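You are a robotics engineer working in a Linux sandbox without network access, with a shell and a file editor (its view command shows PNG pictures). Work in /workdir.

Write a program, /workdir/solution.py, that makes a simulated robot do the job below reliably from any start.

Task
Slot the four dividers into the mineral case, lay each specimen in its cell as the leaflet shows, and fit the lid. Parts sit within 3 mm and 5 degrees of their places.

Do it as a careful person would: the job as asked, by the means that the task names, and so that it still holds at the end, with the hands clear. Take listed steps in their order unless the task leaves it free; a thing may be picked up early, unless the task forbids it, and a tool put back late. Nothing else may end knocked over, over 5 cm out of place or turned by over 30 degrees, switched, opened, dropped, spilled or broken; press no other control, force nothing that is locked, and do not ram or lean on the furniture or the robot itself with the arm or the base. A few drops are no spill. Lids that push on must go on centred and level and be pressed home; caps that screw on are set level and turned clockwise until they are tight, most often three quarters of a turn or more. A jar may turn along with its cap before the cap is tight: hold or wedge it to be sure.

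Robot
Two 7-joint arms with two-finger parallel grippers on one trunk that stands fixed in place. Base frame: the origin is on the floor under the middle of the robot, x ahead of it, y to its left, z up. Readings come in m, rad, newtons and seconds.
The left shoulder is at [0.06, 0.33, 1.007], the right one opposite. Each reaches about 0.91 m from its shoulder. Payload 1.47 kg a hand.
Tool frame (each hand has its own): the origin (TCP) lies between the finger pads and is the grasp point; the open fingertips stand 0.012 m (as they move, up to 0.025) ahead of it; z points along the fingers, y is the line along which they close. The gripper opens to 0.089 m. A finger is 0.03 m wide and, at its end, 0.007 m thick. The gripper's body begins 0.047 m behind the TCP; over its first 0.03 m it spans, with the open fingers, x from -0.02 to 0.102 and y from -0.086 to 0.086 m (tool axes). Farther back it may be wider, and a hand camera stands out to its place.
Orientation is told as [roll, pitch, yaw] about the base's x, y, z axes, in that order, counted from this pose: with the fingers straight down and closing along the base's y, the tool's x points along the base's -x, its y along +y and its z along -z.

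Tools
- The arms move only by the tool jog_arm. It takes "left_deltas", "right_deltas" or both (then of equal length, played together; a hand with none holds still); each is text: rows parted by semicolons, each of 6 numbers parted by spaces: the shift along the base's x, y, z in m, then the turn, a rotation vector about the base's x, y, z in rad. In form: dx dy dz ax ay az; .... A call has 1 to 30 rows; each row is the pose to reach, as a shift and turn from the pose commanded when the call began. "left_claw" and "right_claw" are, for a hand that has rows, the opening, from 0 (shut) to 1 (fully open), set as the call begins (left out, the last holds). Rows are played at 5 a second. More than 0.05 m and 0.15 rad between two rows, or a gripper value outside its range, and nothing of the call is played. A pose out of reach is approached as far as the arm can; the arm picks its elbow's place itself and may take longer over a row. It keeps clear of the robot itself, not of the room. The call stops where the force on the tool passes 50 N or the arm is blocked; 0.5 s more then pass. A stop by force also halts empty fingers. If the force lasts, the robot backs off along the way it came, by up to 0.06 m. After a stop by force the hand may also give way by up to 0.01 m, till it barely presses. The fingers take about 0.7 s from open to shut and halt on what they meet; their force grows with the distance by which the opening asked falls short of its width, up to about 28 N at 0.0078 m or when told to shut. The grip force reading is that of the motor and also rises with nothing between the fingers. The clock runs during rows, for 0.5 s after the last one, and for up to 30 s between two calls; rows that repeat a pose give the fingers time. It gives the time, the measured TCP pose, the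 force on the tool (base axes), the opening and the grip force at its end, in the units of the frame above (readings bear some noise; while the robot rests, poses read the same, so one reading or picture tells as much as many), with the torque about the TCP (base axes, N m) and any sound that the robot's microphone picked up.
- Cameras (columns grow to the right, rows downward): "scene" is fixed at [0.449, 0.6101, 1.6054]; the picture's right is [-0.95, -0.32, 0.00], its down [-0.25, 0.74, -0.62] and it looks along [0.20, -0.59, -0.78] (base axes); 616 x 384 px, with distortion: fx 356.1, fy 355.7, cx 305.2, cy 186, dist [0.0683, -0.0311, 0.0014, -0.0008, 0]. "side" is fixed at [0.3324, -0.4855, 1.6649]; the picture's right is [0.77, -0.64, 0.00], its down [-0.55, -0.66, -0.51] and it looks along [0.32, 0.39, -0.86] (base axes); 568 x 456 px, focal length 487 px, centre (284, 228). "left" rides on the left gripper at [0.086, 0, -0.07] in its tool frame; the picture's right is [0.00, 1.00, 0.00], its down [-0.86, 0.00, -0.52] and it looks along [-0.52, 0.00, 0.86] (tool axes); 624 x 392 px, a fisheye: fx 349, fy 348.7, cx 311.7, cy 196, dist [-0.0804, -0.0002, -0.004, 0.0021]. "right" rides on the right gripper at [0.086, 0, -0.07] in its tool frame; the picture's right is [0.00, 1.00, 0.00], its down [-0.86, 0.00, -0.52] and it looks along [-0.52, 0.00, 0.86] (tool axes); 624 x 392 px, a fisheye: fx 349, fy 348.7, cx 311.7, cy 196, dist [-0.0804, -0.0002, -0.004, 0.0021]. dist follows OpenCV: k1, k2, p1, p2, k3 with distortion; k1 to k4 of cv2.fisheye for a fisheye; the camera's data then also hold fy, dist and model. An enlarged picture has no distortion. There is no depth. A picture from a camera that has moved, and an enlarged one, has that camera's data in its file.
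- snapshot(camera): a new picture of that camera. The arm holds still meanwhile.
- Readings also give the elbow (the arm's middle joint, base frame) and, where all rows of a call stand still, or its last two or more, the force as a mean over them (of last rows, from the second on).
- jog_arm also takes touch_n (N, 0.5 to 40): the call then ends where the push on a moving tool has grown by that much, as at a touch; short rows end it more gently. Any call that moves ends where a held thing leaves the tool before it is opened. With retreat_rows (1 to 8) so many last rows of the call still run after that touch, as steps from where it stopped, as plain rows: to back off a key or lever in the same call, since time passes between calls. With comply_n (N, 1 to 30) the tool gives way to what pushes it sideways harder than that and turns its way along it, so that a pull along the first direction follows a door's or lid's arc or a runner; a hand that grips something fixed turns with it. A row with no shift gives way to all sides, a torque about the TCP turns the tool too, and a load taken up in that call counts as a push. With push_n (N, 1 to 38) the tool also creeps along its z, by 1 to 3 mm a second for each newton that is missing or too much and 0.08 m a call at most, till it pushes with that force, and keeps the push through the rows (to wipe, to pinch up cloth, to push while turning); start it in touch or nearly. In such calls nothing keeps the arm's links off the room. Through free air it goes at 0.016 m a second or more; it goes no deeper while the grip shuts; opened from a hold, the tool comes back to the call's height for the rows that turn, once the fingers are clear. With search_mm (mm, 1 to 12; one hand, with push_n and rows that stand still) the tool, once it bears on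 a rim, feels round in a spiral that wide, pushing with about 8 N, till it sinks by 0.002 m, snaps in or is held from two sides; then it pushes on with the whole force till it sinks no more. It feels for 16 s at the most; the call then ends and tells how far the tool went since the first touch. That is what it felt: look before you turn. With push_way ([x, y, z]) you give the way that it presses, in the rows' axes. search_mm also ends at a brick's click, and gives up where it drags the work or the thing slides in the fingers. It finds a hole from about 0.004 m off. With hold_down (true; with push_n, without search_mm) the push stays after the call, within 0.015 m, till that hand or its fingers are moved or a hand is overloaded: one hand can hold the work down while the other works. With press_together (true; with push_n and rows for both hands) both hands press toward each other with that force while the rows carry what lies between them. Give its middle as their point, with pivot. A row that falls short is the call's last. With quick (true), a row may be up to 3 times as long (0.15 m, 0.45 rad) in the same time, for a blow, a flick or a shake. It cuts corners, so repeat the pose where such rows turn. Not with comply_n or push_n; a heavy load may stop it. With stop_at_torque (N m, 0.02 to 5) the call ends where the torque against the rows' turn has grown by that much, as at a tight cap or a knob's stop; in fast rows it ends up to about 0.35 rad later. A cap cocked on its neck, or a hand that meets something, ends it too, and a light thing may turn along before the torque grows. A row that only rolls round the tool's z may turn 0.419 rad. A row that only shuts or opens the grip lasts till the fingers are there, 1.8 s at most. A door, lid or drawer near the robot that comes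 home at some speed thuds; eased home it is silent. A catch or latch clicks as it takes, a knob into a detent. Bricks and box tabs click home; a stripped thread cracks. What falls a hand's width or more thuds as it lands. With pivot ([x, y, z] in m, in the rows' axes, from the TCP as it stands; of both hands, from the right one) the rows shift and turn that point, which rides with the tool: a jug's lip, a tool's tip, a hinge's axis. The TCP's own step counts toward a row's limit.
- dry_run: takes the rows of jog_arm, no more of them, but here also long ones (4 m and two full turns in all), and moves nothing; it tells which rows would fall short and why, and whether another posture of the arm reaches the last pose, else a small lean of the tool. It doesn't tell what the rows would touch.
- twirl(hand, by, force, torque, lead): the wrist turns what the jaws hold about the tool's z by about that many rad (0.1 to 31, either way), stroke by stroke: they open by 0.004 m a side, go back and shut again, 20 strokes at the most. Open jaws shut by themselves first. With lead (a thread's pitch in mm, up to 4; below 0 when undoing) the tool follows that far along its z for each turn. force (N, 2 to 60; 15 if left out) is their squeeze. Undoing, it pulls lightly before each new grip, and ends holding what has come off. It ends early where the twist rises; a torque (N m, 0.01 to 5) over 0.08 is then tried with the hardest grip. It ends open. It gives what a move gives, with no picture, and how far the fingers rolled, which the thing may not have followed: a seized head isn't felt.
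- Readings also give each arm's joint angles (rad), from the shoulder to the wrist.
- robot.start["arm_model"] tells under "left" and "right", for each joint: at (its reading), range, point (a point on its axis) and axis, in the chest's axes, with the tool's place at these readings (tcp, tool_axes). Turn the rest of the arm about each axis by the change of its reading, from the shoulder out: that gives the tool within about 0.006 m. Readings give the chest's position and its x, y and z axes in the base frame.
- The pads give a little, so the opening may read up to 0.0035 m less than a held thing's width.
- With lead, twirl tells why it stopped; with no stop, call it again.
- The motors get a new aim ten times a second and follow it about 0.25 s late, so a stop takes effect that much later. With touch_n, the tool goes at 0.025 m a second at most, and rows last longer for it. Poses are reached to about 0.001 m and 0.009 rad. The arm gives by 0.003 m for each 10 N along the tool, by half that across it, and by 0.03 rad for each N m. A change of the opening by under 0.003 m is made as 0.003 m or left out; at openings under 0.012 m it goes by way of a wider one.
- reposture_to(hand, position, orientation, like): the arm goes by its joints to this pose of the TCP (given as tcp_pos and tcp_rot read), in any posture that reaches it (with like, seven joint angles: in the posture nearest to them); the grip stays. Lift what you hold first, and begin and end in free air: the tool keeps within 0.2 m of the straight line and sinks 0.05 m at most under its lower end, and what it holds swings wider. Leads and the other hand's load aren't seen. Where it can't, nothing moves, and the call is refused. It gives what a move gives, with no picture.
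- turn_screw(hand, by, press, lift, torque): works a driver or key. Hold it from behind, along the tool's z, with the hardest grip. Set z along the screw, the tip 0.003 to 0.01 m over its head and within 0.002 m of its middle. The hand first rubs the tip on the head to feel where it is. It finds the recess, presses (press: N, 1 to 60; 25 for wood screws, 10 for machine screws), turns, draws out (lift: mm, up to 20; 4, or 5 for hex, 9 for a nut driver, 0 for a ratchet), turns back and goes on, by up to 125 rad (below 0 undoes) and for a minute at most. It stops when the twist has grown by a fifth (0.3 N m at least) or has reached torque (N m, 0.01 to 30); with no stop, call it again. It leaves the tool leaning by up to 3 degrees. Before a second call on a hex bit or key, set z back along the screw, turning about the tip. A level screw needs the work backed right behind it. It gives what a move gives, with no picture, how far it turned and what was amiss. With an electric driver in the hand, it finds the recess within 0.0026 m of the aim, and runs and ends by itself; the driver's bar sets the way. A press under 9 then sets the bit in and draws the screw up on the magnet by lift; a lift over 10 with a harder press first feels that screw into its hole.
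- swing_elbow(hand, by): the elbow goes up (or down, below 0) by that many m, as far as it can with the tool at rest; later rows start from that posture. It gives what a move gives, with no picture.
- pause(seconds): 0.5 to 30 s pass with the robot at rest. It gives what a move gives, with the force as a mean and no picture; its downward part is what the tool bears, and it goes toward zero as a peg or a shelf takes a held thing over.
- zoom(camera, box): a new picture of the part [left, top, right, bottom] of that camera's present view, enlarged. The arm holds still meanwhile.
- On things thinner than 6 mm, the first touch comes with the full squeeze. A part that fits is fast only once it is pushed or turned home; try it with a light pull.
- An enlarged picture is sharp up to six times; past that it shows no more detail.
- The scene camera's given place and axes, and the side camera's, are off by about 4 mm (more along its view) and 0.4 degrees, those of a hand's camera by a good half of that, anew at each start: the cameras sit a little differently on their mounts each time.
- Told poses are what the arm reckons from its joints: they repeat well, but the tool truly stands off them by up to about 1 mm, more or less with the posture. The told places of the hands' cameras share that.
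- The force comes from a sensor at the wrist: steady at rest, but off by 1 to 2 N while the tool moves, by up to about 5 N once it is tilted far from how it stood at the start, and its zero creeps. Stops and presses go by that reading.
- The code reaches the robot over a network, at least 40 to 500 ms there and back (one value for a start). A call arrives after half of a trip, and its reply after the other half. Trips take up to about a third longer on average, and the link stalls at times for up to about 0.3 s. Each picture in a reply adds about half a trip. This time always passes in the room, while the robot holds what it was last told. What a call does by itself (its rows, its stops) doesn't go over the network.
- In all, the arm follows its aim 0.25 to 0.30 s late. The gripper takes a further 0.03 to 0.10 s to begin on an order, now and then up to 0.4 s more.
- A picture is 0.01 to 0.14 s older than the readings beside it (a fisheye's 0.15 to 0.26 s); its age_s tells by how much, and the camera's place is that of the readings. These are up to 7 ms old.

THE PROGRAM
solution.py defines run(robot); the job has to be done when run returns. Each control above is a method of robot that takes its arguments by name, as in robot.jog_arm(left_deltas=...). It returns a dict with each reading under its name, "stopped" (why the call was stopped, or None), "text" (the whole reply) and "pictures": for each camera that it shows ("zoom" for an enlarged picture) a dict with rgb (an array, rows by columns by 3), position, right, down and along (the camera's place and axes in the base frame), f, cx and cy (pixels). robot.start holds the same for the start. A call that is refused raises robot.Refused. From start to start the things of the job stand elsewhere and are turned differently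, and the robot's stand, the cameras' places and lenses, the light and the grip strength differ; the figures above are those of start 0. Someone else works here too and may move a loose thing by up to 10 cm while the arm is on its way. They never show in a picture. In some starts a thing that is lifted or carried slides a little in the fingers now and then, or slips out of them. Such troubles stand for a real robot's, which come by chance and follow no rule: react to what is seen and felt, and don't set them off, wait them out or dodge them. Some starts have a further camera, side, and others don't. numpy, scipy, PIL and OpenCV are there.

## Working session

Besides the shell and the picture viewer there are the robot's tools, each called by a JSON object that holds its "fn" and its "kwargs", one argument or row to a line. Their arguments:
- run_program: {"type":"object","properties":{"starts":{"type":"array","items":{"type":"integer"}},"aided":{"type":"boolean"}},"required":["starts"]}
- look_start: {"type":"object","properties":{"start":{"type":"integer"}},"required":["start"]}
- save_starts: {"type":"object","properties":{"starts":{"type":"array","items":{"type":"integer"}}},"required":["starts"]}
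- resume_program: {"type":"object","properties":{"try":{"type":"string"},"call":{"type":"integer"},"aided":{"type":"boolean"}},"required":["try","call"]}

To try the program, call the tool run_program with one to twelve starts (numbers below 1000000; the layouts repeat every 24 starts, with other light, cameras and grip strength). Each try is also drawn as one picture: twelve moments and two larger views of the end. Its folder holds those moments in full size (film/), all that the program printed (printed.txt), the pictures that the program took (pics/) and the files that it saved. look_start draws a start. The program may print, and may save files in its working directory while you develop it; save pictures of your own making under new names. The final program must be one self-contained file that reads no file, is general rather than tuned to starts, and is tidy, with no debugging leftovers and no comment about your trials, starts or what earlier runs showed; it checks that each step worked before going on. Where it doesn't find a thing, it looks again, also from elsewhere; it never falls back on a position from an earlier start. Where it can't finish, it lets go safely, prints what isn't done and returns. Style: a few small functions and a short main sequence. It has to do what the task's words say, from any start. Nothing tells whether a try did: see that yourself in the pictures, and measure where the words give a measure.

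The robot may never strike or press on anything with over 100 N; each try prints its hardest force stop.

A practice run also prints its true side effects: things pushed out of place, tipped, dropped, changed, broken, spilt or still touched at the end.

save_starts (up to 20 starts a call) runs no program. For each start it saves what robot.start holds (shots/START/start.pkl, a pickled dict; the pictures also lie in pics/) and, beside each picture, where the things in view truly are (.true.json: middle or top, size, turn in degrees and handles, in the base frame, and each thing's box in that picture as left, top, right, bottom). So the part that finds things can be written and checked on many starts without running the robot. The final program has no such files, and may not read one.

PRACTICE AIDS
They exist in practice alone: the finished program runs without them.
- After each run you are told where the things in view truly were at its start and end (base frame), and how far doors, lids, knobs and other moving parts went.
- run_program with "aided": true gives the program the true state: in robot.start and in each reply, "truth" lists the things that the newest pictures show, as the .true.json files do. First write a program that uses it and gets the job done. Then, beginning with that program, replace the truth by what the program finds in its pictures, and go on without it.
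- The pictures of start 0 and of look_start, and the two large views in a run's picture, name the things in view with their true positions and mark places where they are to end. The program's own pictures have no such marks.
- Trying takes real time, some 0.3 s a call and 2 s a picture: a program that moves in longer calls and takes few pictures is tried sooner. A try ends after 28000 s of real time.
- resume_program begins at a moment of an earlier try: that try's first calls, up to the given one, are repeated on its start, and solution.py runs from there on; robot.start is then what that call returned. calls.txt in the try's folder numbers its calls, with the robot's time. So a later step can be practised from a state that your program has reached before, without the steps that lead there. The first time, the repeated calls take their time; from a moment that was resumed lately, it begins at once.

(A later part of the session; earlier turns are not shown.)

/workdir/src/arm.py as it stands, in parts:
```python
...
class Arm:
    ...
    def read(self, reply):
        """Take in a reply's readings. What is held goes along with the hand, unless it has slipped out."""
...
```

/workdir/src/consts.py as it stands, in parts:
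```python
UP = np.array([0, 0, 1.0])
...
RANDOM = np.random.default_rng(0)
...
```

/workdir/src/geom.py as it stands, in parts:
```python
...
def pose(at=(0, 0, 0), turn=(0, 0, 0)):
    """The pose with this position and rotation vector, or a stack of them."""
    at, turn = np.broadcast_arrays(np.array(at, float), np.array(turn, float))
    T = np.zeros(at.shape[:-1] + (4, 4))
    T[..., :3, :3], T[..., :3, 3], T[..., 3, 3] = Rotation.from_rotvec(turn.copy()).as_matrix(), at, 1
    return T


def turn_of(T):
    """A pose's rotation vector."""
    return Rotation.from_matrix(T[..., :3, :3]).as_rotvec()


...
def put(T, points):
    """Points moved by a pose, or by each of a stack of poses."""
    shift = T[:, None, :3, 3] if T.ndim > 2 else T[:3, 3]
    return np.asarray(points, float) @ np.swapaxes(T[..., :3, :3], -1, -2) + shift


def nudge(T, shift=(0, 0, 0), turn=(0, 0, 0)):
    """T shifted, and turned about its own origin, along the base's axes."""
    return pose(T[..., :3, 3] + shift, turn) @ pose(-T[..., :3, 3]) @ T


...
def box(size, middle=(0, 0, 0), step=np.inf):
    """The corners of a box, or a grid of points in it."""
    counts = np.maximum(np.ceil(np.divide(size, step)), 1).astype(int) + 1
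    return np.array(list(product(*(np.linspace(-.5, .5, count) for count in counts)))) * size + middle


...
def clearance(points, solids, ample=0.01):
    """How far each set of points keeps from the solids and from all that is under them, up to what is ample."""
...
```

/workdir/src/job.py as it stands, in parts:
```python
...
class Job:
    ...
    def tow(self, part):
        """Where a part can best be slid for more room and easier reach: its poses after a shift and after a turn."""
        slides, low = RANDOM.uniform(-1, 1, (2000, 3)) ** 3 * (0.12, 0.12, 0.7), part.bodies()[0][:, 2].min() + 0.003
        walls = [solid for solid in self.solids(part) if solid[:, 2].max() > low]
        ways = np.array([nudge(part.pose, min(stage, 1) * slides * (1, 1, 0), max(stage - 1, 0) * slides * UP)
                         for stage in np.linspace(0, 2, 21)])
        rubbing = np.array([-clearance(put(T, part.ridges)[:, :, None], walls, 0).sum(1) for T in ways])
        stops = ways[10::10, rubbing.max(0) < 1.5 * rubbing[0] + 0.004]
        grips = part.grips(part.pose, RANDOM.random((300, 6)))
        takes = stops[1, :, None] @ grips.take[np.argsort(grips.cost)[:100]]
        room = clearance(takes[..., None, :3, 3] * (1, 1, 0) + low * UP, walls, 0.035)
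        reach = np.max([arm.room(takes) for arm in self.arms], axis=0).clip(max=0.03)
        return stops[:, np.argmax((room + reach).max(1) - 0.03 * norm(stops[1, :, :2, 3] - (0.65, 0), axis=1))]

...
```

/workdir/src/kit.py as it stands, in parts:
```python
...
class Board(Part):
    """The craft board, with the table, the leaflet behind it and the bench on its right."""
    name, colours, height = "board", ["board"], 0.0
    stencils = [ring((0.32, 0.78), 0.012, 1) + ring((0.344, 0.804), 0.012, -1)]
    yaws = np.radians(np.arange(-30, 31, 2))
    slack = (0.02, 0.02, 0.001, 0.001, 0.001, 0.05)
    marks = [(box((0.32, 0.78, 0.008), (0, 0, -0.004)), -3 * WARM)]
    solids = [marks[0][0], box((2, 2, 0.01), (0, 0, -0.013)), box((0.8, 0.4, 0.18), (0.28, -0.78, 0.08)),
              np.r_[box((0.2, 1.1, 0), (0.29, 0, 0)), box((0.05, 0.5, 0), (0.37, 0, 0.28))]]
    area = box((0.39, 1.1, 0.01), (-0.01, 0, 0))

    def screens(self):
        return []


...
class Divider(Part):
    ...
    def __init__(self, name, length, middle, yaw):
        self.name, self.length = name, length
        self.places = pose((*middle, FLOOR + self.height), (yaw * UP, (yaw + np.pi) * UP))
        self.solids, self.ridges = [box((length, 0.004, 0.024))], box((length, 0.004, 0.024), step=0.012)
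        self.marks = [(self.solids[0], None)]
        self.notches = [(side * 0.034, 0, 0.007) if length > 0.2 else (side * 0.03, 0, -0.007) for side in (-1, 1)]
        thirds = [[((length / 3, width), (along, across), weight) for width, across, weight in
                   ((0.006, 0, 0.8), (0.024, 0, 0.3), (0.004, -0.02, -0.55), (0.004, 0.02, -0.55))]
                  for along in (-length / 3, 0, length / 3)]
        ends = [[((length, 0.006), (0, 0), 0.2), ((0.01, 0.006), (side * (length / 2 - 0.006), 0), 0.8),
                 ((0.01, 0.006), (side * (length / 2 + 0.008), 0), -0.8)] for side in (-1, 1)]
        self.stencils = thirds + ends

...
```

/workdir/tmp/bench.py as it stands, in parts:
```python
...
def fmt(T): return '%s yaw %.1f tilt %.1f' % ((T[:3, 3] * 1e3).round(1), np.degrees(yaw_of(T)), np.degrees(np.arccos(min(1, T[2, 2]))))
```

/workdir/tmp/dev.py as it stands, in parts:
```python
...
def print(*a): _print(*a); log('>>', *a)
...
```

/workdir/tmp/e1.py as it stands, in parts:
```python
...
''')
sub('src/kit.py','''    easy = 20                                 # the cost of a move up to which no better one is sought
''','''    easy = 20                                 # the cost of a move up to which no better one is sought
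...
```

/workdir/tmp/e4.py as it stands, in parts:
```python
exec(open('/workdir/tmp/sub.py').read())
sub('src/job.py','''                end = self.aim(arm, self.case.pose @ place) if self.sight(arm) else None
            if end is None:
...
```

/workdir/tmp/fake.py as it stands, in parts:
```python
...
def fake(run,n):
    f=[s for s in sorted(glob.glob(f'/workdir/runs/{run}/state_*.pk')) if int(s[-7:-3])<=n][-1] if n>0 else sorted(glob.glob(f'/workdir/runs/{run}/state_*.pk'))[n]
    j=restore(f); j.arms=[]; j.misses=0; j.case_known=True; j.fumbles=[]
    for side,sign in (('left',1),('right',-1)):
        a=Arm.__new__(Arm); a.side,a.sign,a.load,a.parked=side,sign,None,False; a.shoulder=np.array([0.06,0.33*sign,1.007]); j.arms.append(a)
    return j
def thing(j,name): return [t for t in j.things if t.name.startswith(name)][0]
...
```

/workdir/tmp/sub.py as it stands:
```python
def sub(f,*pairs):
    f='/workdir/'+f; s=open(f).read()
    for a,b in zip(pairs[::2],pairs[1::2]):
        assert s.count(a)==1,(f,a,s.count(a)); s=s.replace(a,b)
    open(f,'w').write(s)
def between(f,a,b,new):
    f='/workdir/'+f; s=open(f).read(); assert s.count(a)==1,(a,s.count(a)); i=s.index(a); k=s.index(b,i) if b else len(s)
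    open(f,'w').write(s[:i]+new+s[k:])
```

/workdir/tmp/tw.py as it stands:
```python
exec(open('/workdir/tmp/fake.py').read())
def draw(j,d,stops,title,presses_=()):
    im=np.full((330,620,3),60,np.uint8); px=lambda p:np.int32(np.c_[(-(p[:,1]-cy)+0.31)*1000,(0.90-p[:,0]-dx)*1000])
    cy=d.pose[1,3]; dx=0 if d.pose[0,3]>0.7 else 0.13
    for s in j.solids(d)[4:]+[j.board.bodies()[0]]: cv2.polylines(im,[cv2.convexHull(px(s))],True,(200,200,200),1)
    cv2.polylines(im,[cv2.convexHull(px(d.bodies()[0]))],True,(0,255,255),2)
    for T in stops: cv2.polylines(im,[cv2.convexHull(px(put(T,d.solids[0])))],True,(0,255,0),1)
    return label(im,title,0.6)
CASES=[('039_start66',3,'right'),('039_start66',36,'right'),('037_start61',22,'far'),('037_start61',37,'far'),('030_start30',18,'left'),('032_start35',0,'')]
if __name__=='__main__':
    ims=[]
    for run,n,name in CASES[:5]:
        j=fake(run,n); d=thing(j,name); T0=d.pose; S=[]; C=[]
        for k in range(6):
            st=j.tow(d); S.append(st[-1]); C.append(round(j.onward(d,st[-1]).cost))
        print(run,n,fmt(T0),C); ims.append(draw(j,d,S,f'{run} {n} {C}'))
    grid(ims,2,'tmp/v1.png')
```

View /workdir/tmp/v1.png

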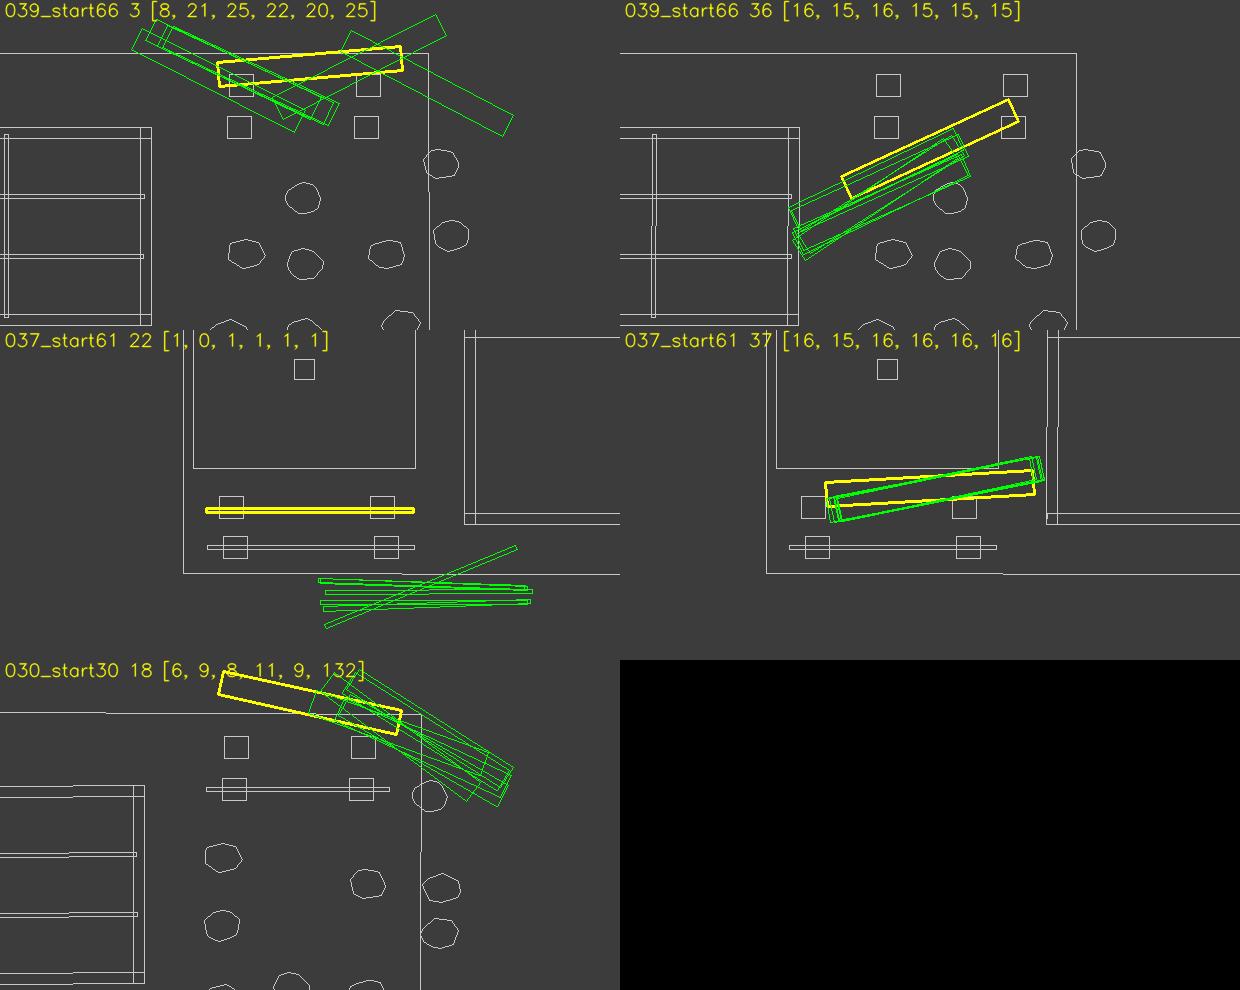

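```bash
cd /workdir; python3 - <<'EOF'
exec(open('/workdir/tmp/sub.py').read())
sub('src/geom.py','''    shift = T[:, None, :3, 3] if T.ndim > 2 else T[:3, 3]''','''    shift = T[..., None, :3, 3] if T.ndim > 2 else T[:3, 3]''')
sub('src/job.py','''        rubbing = np.array([-clearance(put(T, part.ridges)[:, :, None], walls, 0).sum(1) for T in ways])
        stops = ways[10::10, rubbing.max(0) < 1.5 * rubbing[0] + 0.004]
        grips = part.grips(part.pose, RANDOM.random((300, 6)))
''','''        for wall in walls + [put(self.board.pose, self.board.brink)]:
            gaps = np.array([clearance(put(T, part.ridges), [wall], 0) for T in ways])
            ways = ways[:, gaps.min(0) > gaps[0] - 0.0015]
        stops, grips = ways[10::10], part.grips(part.pose, RANDOM.random((300, 6)))
''')
sub('src/geom.py','''    shift = T[..., None, :3, 3] if T.ndim > 2 else T[:3, 3]''','''    shift = T[:, None, :3, 3] if T.ndim > 2 else T[:3, 3]''')
sub('src/kit.py','''    area = box((0.39, 1.1, 0.01), (-0.01, 0, 0))
''','''    area = box((0.39, 1.1, 0.01), (-0.01, 0, 0))  # where things are looked for
    brink = box((0.2, 2, 0.2), (-0.26, 0, 0))     # where nothing is slid, as it might fall off the table
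''','''        self.solids, self.ridges = [box((length, 0.004, 0.024))], box((length, 0.004, 0.024), step=0.012)
''','''        self.solids, self.ridges = [box((length, 0.004, 0.024))], box((length, 0.004, 0.024), step=(0.008, 1, 0.012))
''')
EOF
grep -n ridges src/*.py | cut -c1-150; python3 - <<'EOF'
s=open('/workdir/tmp/tw.py').read()
s=s.replace("j=fake(run,n); d=thing(j,name); T0=d.pose;","j=fake(run,n); d=thing(j,name); t0=time.time()\n        if n==36: d.pose=nudge(pose((0.8171,-0.3025,0.7503),np.radians(-74.2+84.8)*UP)@pose(turn=turn_of(thing(fake(run,3),name).pose)))\n        T0=d.pose;").replace("print(run,n,fmt(T0),C)","print(run,n,fmt(T0),C,round((time.time()-t0)/6))").replace("('037_start61',22,'far')","('037_start61',23,'far')")
open('/workdir/tmp/tw.py','w').write(s)
EOF
timeout 550 python3 tmp/tw.py
```

```text
src/job.py:396:            gaps = np.array([clearance(put(T, part.ridges), [wall], 0) for T in ways])
src/kit.py:132:        self.solids, self.ridges = [box((length, 0.004, 0.024))], box((length, 0.004, 0.024), step=(0.008, 1, 0.012))
src/kit.py:244:    ridges = box((0.198, 0.222, 0), (0, 0, -0.013), 0.02)
src/kit.py:282:        self.ridges = np.r_[self.solids[0], np.vstack(np.array([(1, 3), (2, 2), (3, 1)]) / 4 @ self.solids[0][ends])]
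src/kit.py:356:        points = self.ridges @ turns[:, :3, :3]
039_start66 3 [ 833.8 -263.2  750.2] yaw -84.8 tilt 89.9 [19, 129, 125, 22, 20, 127] 8
039_start66 36 [ 817.1 -302.5  750.3] yaw -74.2 tilt 89.9 [16, 15, 16, 15, 15, 16] 9
037_start61 23 [604.7 319.9 754.7] yaw -90.1 tilt 113.8 [125, 125, 125, 126, 126, 126] 9
037_start61 37 [611.3 283.4 750.3] yaw -86.5 tilt 90.8 [19, 18, 18, 17, 18, 18] 8
030_start30 18 [ 857.4 -220.4  746.9] yaw 79.7 tilt 90.0 [1038, 1043, 1039, 1040, 1045, 1030] 3
```

View /workdir/tmp/v1.png

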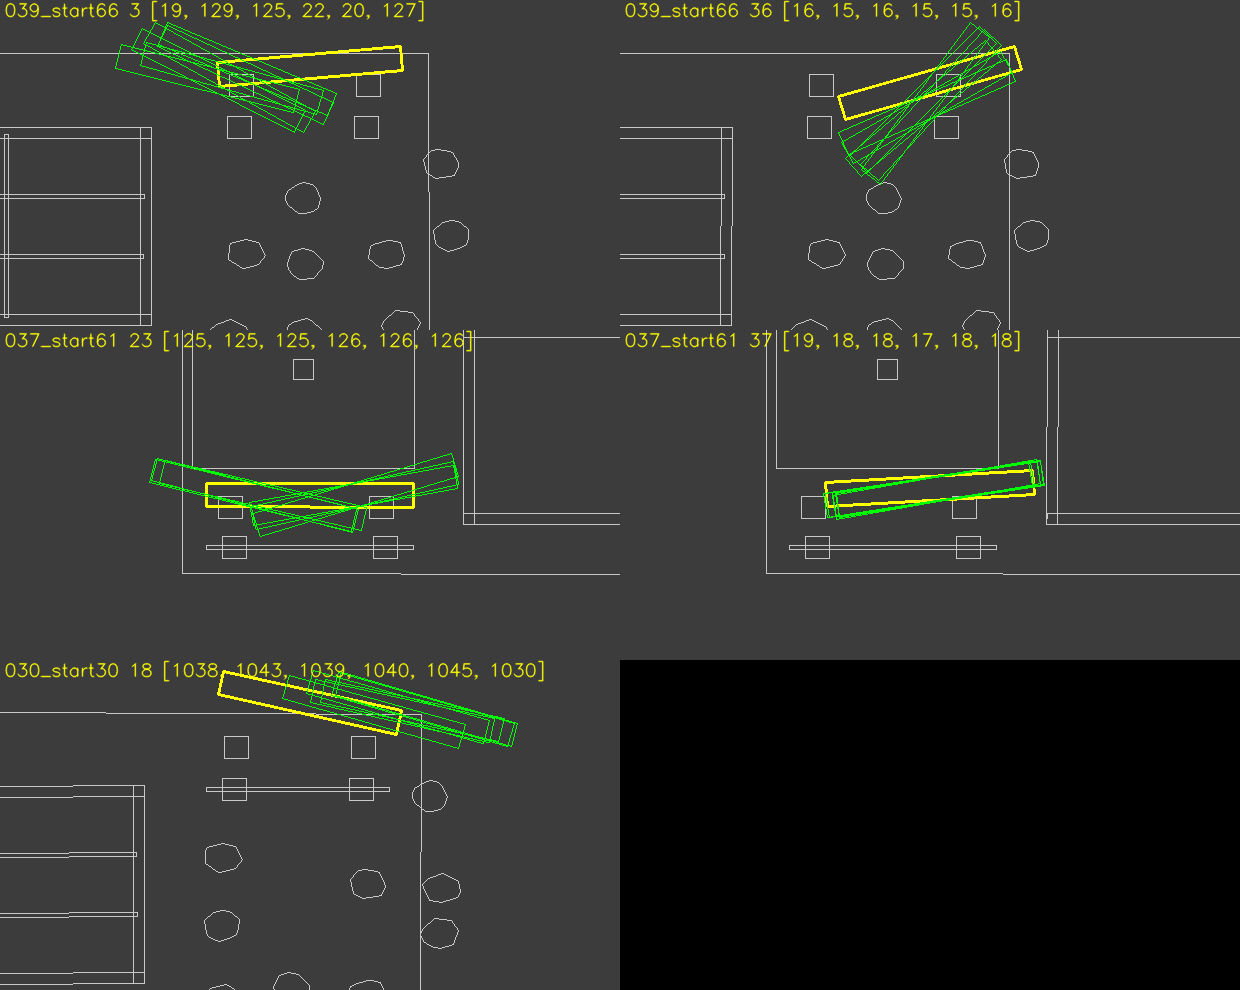

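```bash
cd /workdir && ls && wc -l src/*.py && diff -r old/src12 src | head -250
```

```text
build.sh
dev.sh
old
pics
runs
shots
solution.py
src
start0
tmp
  197 src/arm.py
   18 src/consts.py
  101 src/geom.py
   18 src/head.py
  517 src/job.py
  365 src/kit.py
   40 src/stones.py
  210 src/view.py
 1466 total
diff -r old/src12/job.py src/job.py
18,22c18,22
< def crowding(T, widths, spare, solids):
<     """The cost of tool poses at which the hand comes close to solids, holding a part or open by so much more."""
<     shut = backed(T, tip(widths) - tip(widths + spare))
<     gaps = np.minimum(clearance(hand(shut, widths), solids), clearance(hand(T, widths + spare), solids))
<     return 0.3 * (np.maximum(0.003 - gaps, 0) / 0.001) ** 2 + HOPELESS * (gaps < -0.0013)
---
> def crowding(T, widths, spare, *groups):
>     """The cost of tool poses at which the hand nears each group of solids, holding a part or open by so much more."""
>     points = np.concatenate([hand(backed(T, tip(widths) - tip(widths + spare)), widths), hand(T, widths + spare)], 1)
>     gaps = np.array([clearance(points, solids) for solids in groups])
>     return (0.3 * (np.maximum(0.003 - gaps, 0) / 0.001) ** 2 + HOPELESS * (gaps < -0.0013)).sum(0)
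38a39
>         self.fumbles = []                                # where the fingers have failed since a part last moved
201c202
<         grips, solids = kind(start, shares), self.solids(part)
---
>         grips, ground, solids = kind(start, shares), self.board.bodies(), bodies(self.things, part) + self.holders
207a209
>         costs += sum(5 * (norm(first[:, :3, 3] - point, axis=1) < 0.03) for point in self.fumbles)
209,210c211,212
<         costs[able] += crowding(first[able], grips.width[able], spare[able], solids + self.busy())
<         costs[able] += crowding(last[able], grips.width[able], part.release, solids)
---
>         costs[able] += crowding(first[able], grips.width[able], spare[able], ground, solids + self.busy())
>         costs[able] += crowding(last[able], grips.width[able], part.release, ground + solids)
301a304
>         self.fumbles = [] if arm.load else self.fumbles + [goal[:3, 3]]
392,394c395,398
<         rubbing = np.array([-clearance(put(T, part.ridges)[:, :, None], walls, 0).sum(1) for T in ways])
<         stops = ways[10::10, rubbing.max(0) < 1.5 * rubbing[0] + 0.004]
<         grips = part.grips(part.pose, RANDOM.random((300, 6)))
---
>         for wall in walls + [put(self.board.pose, self.board.brink)]:
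>             gaps = np.array([clearance(put(T, part.ridges), [wall], 0) for T in ways])
>             ways = ways[:, gaps.min(0) > gaps[0] - 0.0015]
>         stops, grips = ways[10::10], part.grips(part.pose, RANDOM.random((300, 6)))
411c415,417
<             if any(arm.feel(nudge(start, -0.025 * UP), 2.5) < 0.03 for _ in range(4)):
---
>             self.fumbles.append(start[:3, 3])
>             if any(arm.feel(nudge(start, -0.025 * UP), 2.5) < 0.03 for _ in range(3)):
>                 self.fumbles.clear()
455,457c461,463
<         """Look again at all that has been put in its place."""
<         for part in [part for part in self.things if part in self.done]:
<             self.done.remove(part)
---
>         """Look again at all that has been put into the case."""
>         for part in [part for part in self.dividers + self.specimens if self.inside(part.pose)]:
>             self.done.discard(part)
diff -r old/src12/kit.py src/kit.py
86c86,87
<     area = box((0.39, 1.1, 0.01), (-0.01, 0, 0))
---
>     area = box((0.39, 1.1, 0.01), (-0.01, 0, 0))  # where things are looked for
>     brink = box((0.2, 2, 0.2), (-0.26, 0, 0))     # where nothing is slid, as it might fall off the table
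131c132
<         self.solids, self.ridges = [box((length, 0.004, 0.024))], box((length, 0.004, 0.024), step=0.012)
---
>         self.solids, self.ridges = [box((length, 0.004, 0.024))], box((length, 0.004, 0.024), step=(0.008, 1, 0.012))
```

```bash
cd /workdir && cat build.sh dev.sh && cat tmp/tw.py && cat tmp/fake.py
```

```text
#!/bin/bash
cd /workdir; cat "$@" > solution.py; python3 -c "import ast;ast.parse(open('solution.py').read())"
#!/bin/bash
cd /workdir; ./build.sh src/{head,consts,stones,geom,view,kit,arm}.py tmp/dev.py src/job.py tmp/dev2.py "$@"
exec(open('/workdir/tmp/fake.py').read())
def draw(j,d,stops,title,presses_=()):
    im=np.full((330,620,3),60,np.uint8); px=lambda p:np.int32(np.c_[(-(p[:,1]-cy)+0.31)*1000,(0.90-p[:,0]-dx)*1000])
    cy=d.pose[1,3]; dx=0 if d.pose[0,3]>0.7 else 0.13
    for s in j.solids(d)[4:]+[j.board.bodies()[0]]: cv2.polylines(im,[cv2.convexHull(px(s))],True,(200,200,200),1)
    cv2.polylines(im,[cv2.convexHull(px(d.bodies()[0]))],True,(0,255,255),2)
    for T in stops: cv2.polylines(im,[cv2.convexHull(px(put(T,d.solids[0])))],True,(0,255,0),1)
    return label(im,title,0.6)
CASES=[('039_start66',3,'right'),('039_start66',36,'right'),('037_start61',23,'far'),('037_start61',37,'far'),('030_start30',18,'left'),('032_start35',0,'')]
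if __name__=='__main__':
    ims=[]
    for run,n,name in CASES[:5]:
        j=fake(run,n); d=thing(j,name); t0=time.time()
        if n==36: d.pose=nudge(pose((0.8171,-0.3025,0.7503),np.radians(-74.2+84.8)*UP)@pose(turn=turn_of(thing(fake(run,3),name).pose)))
        T0=d.pose; S=[]; C=[]
        for k in range(6):
            st=j.tow(d); S.append(st[-1]); C.append(round(j.onward(d,st[-1]).cost))
        print(run,n,fmt(T0),C,round((time.time()-t0)/6)); ims.append(draw(j,d,S,f'{run} {n} {C}'))
    grid(ims,2,'tmp/v1.png')
exec(open('/workdir/tmp/bench.py').read())
def fake(run,n):
    f=[s for s in sorted(glob.glob(f'/workdir/runs/{run}/state_*.pk')) if int(s[-7:-3])<=n][-1] if n>0 else sorted(glob.glob(f'/workdir/runs/{run}/state_*.pk'))[n]
    j=restore(f); j.arms=[]; j.misses=0; j.case_known=True; j.fumbles=[]
    for side,sign in (('left',1),('right',-1)):
        a=Arm.__new__(Arm); a.side,a.sign,a.load,a.parked=side,sign,None,False; a.shoulder=np.array([0.06,0.33*sign,1.007]); j.arms.append(a)
    return j
def thing(j,name): return [t for t in j.things if t.name.startswith(name)][0]
def blockers(j,part,T,w):
    pts=hand(T[None],w); out=[]
    for t in [j.board]+j.things:
        if t is not part and t.pose is not None:
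            g=clearance(pts,t.bodies())[0]
            if g<0.003: out.append((t.name,round(float(g)*1e3,1)))
    g=clearance(pts,j.holders)[0]
    return out+([('holders',round(float(g)*1e3,1))] if g<0.003 else [])
```

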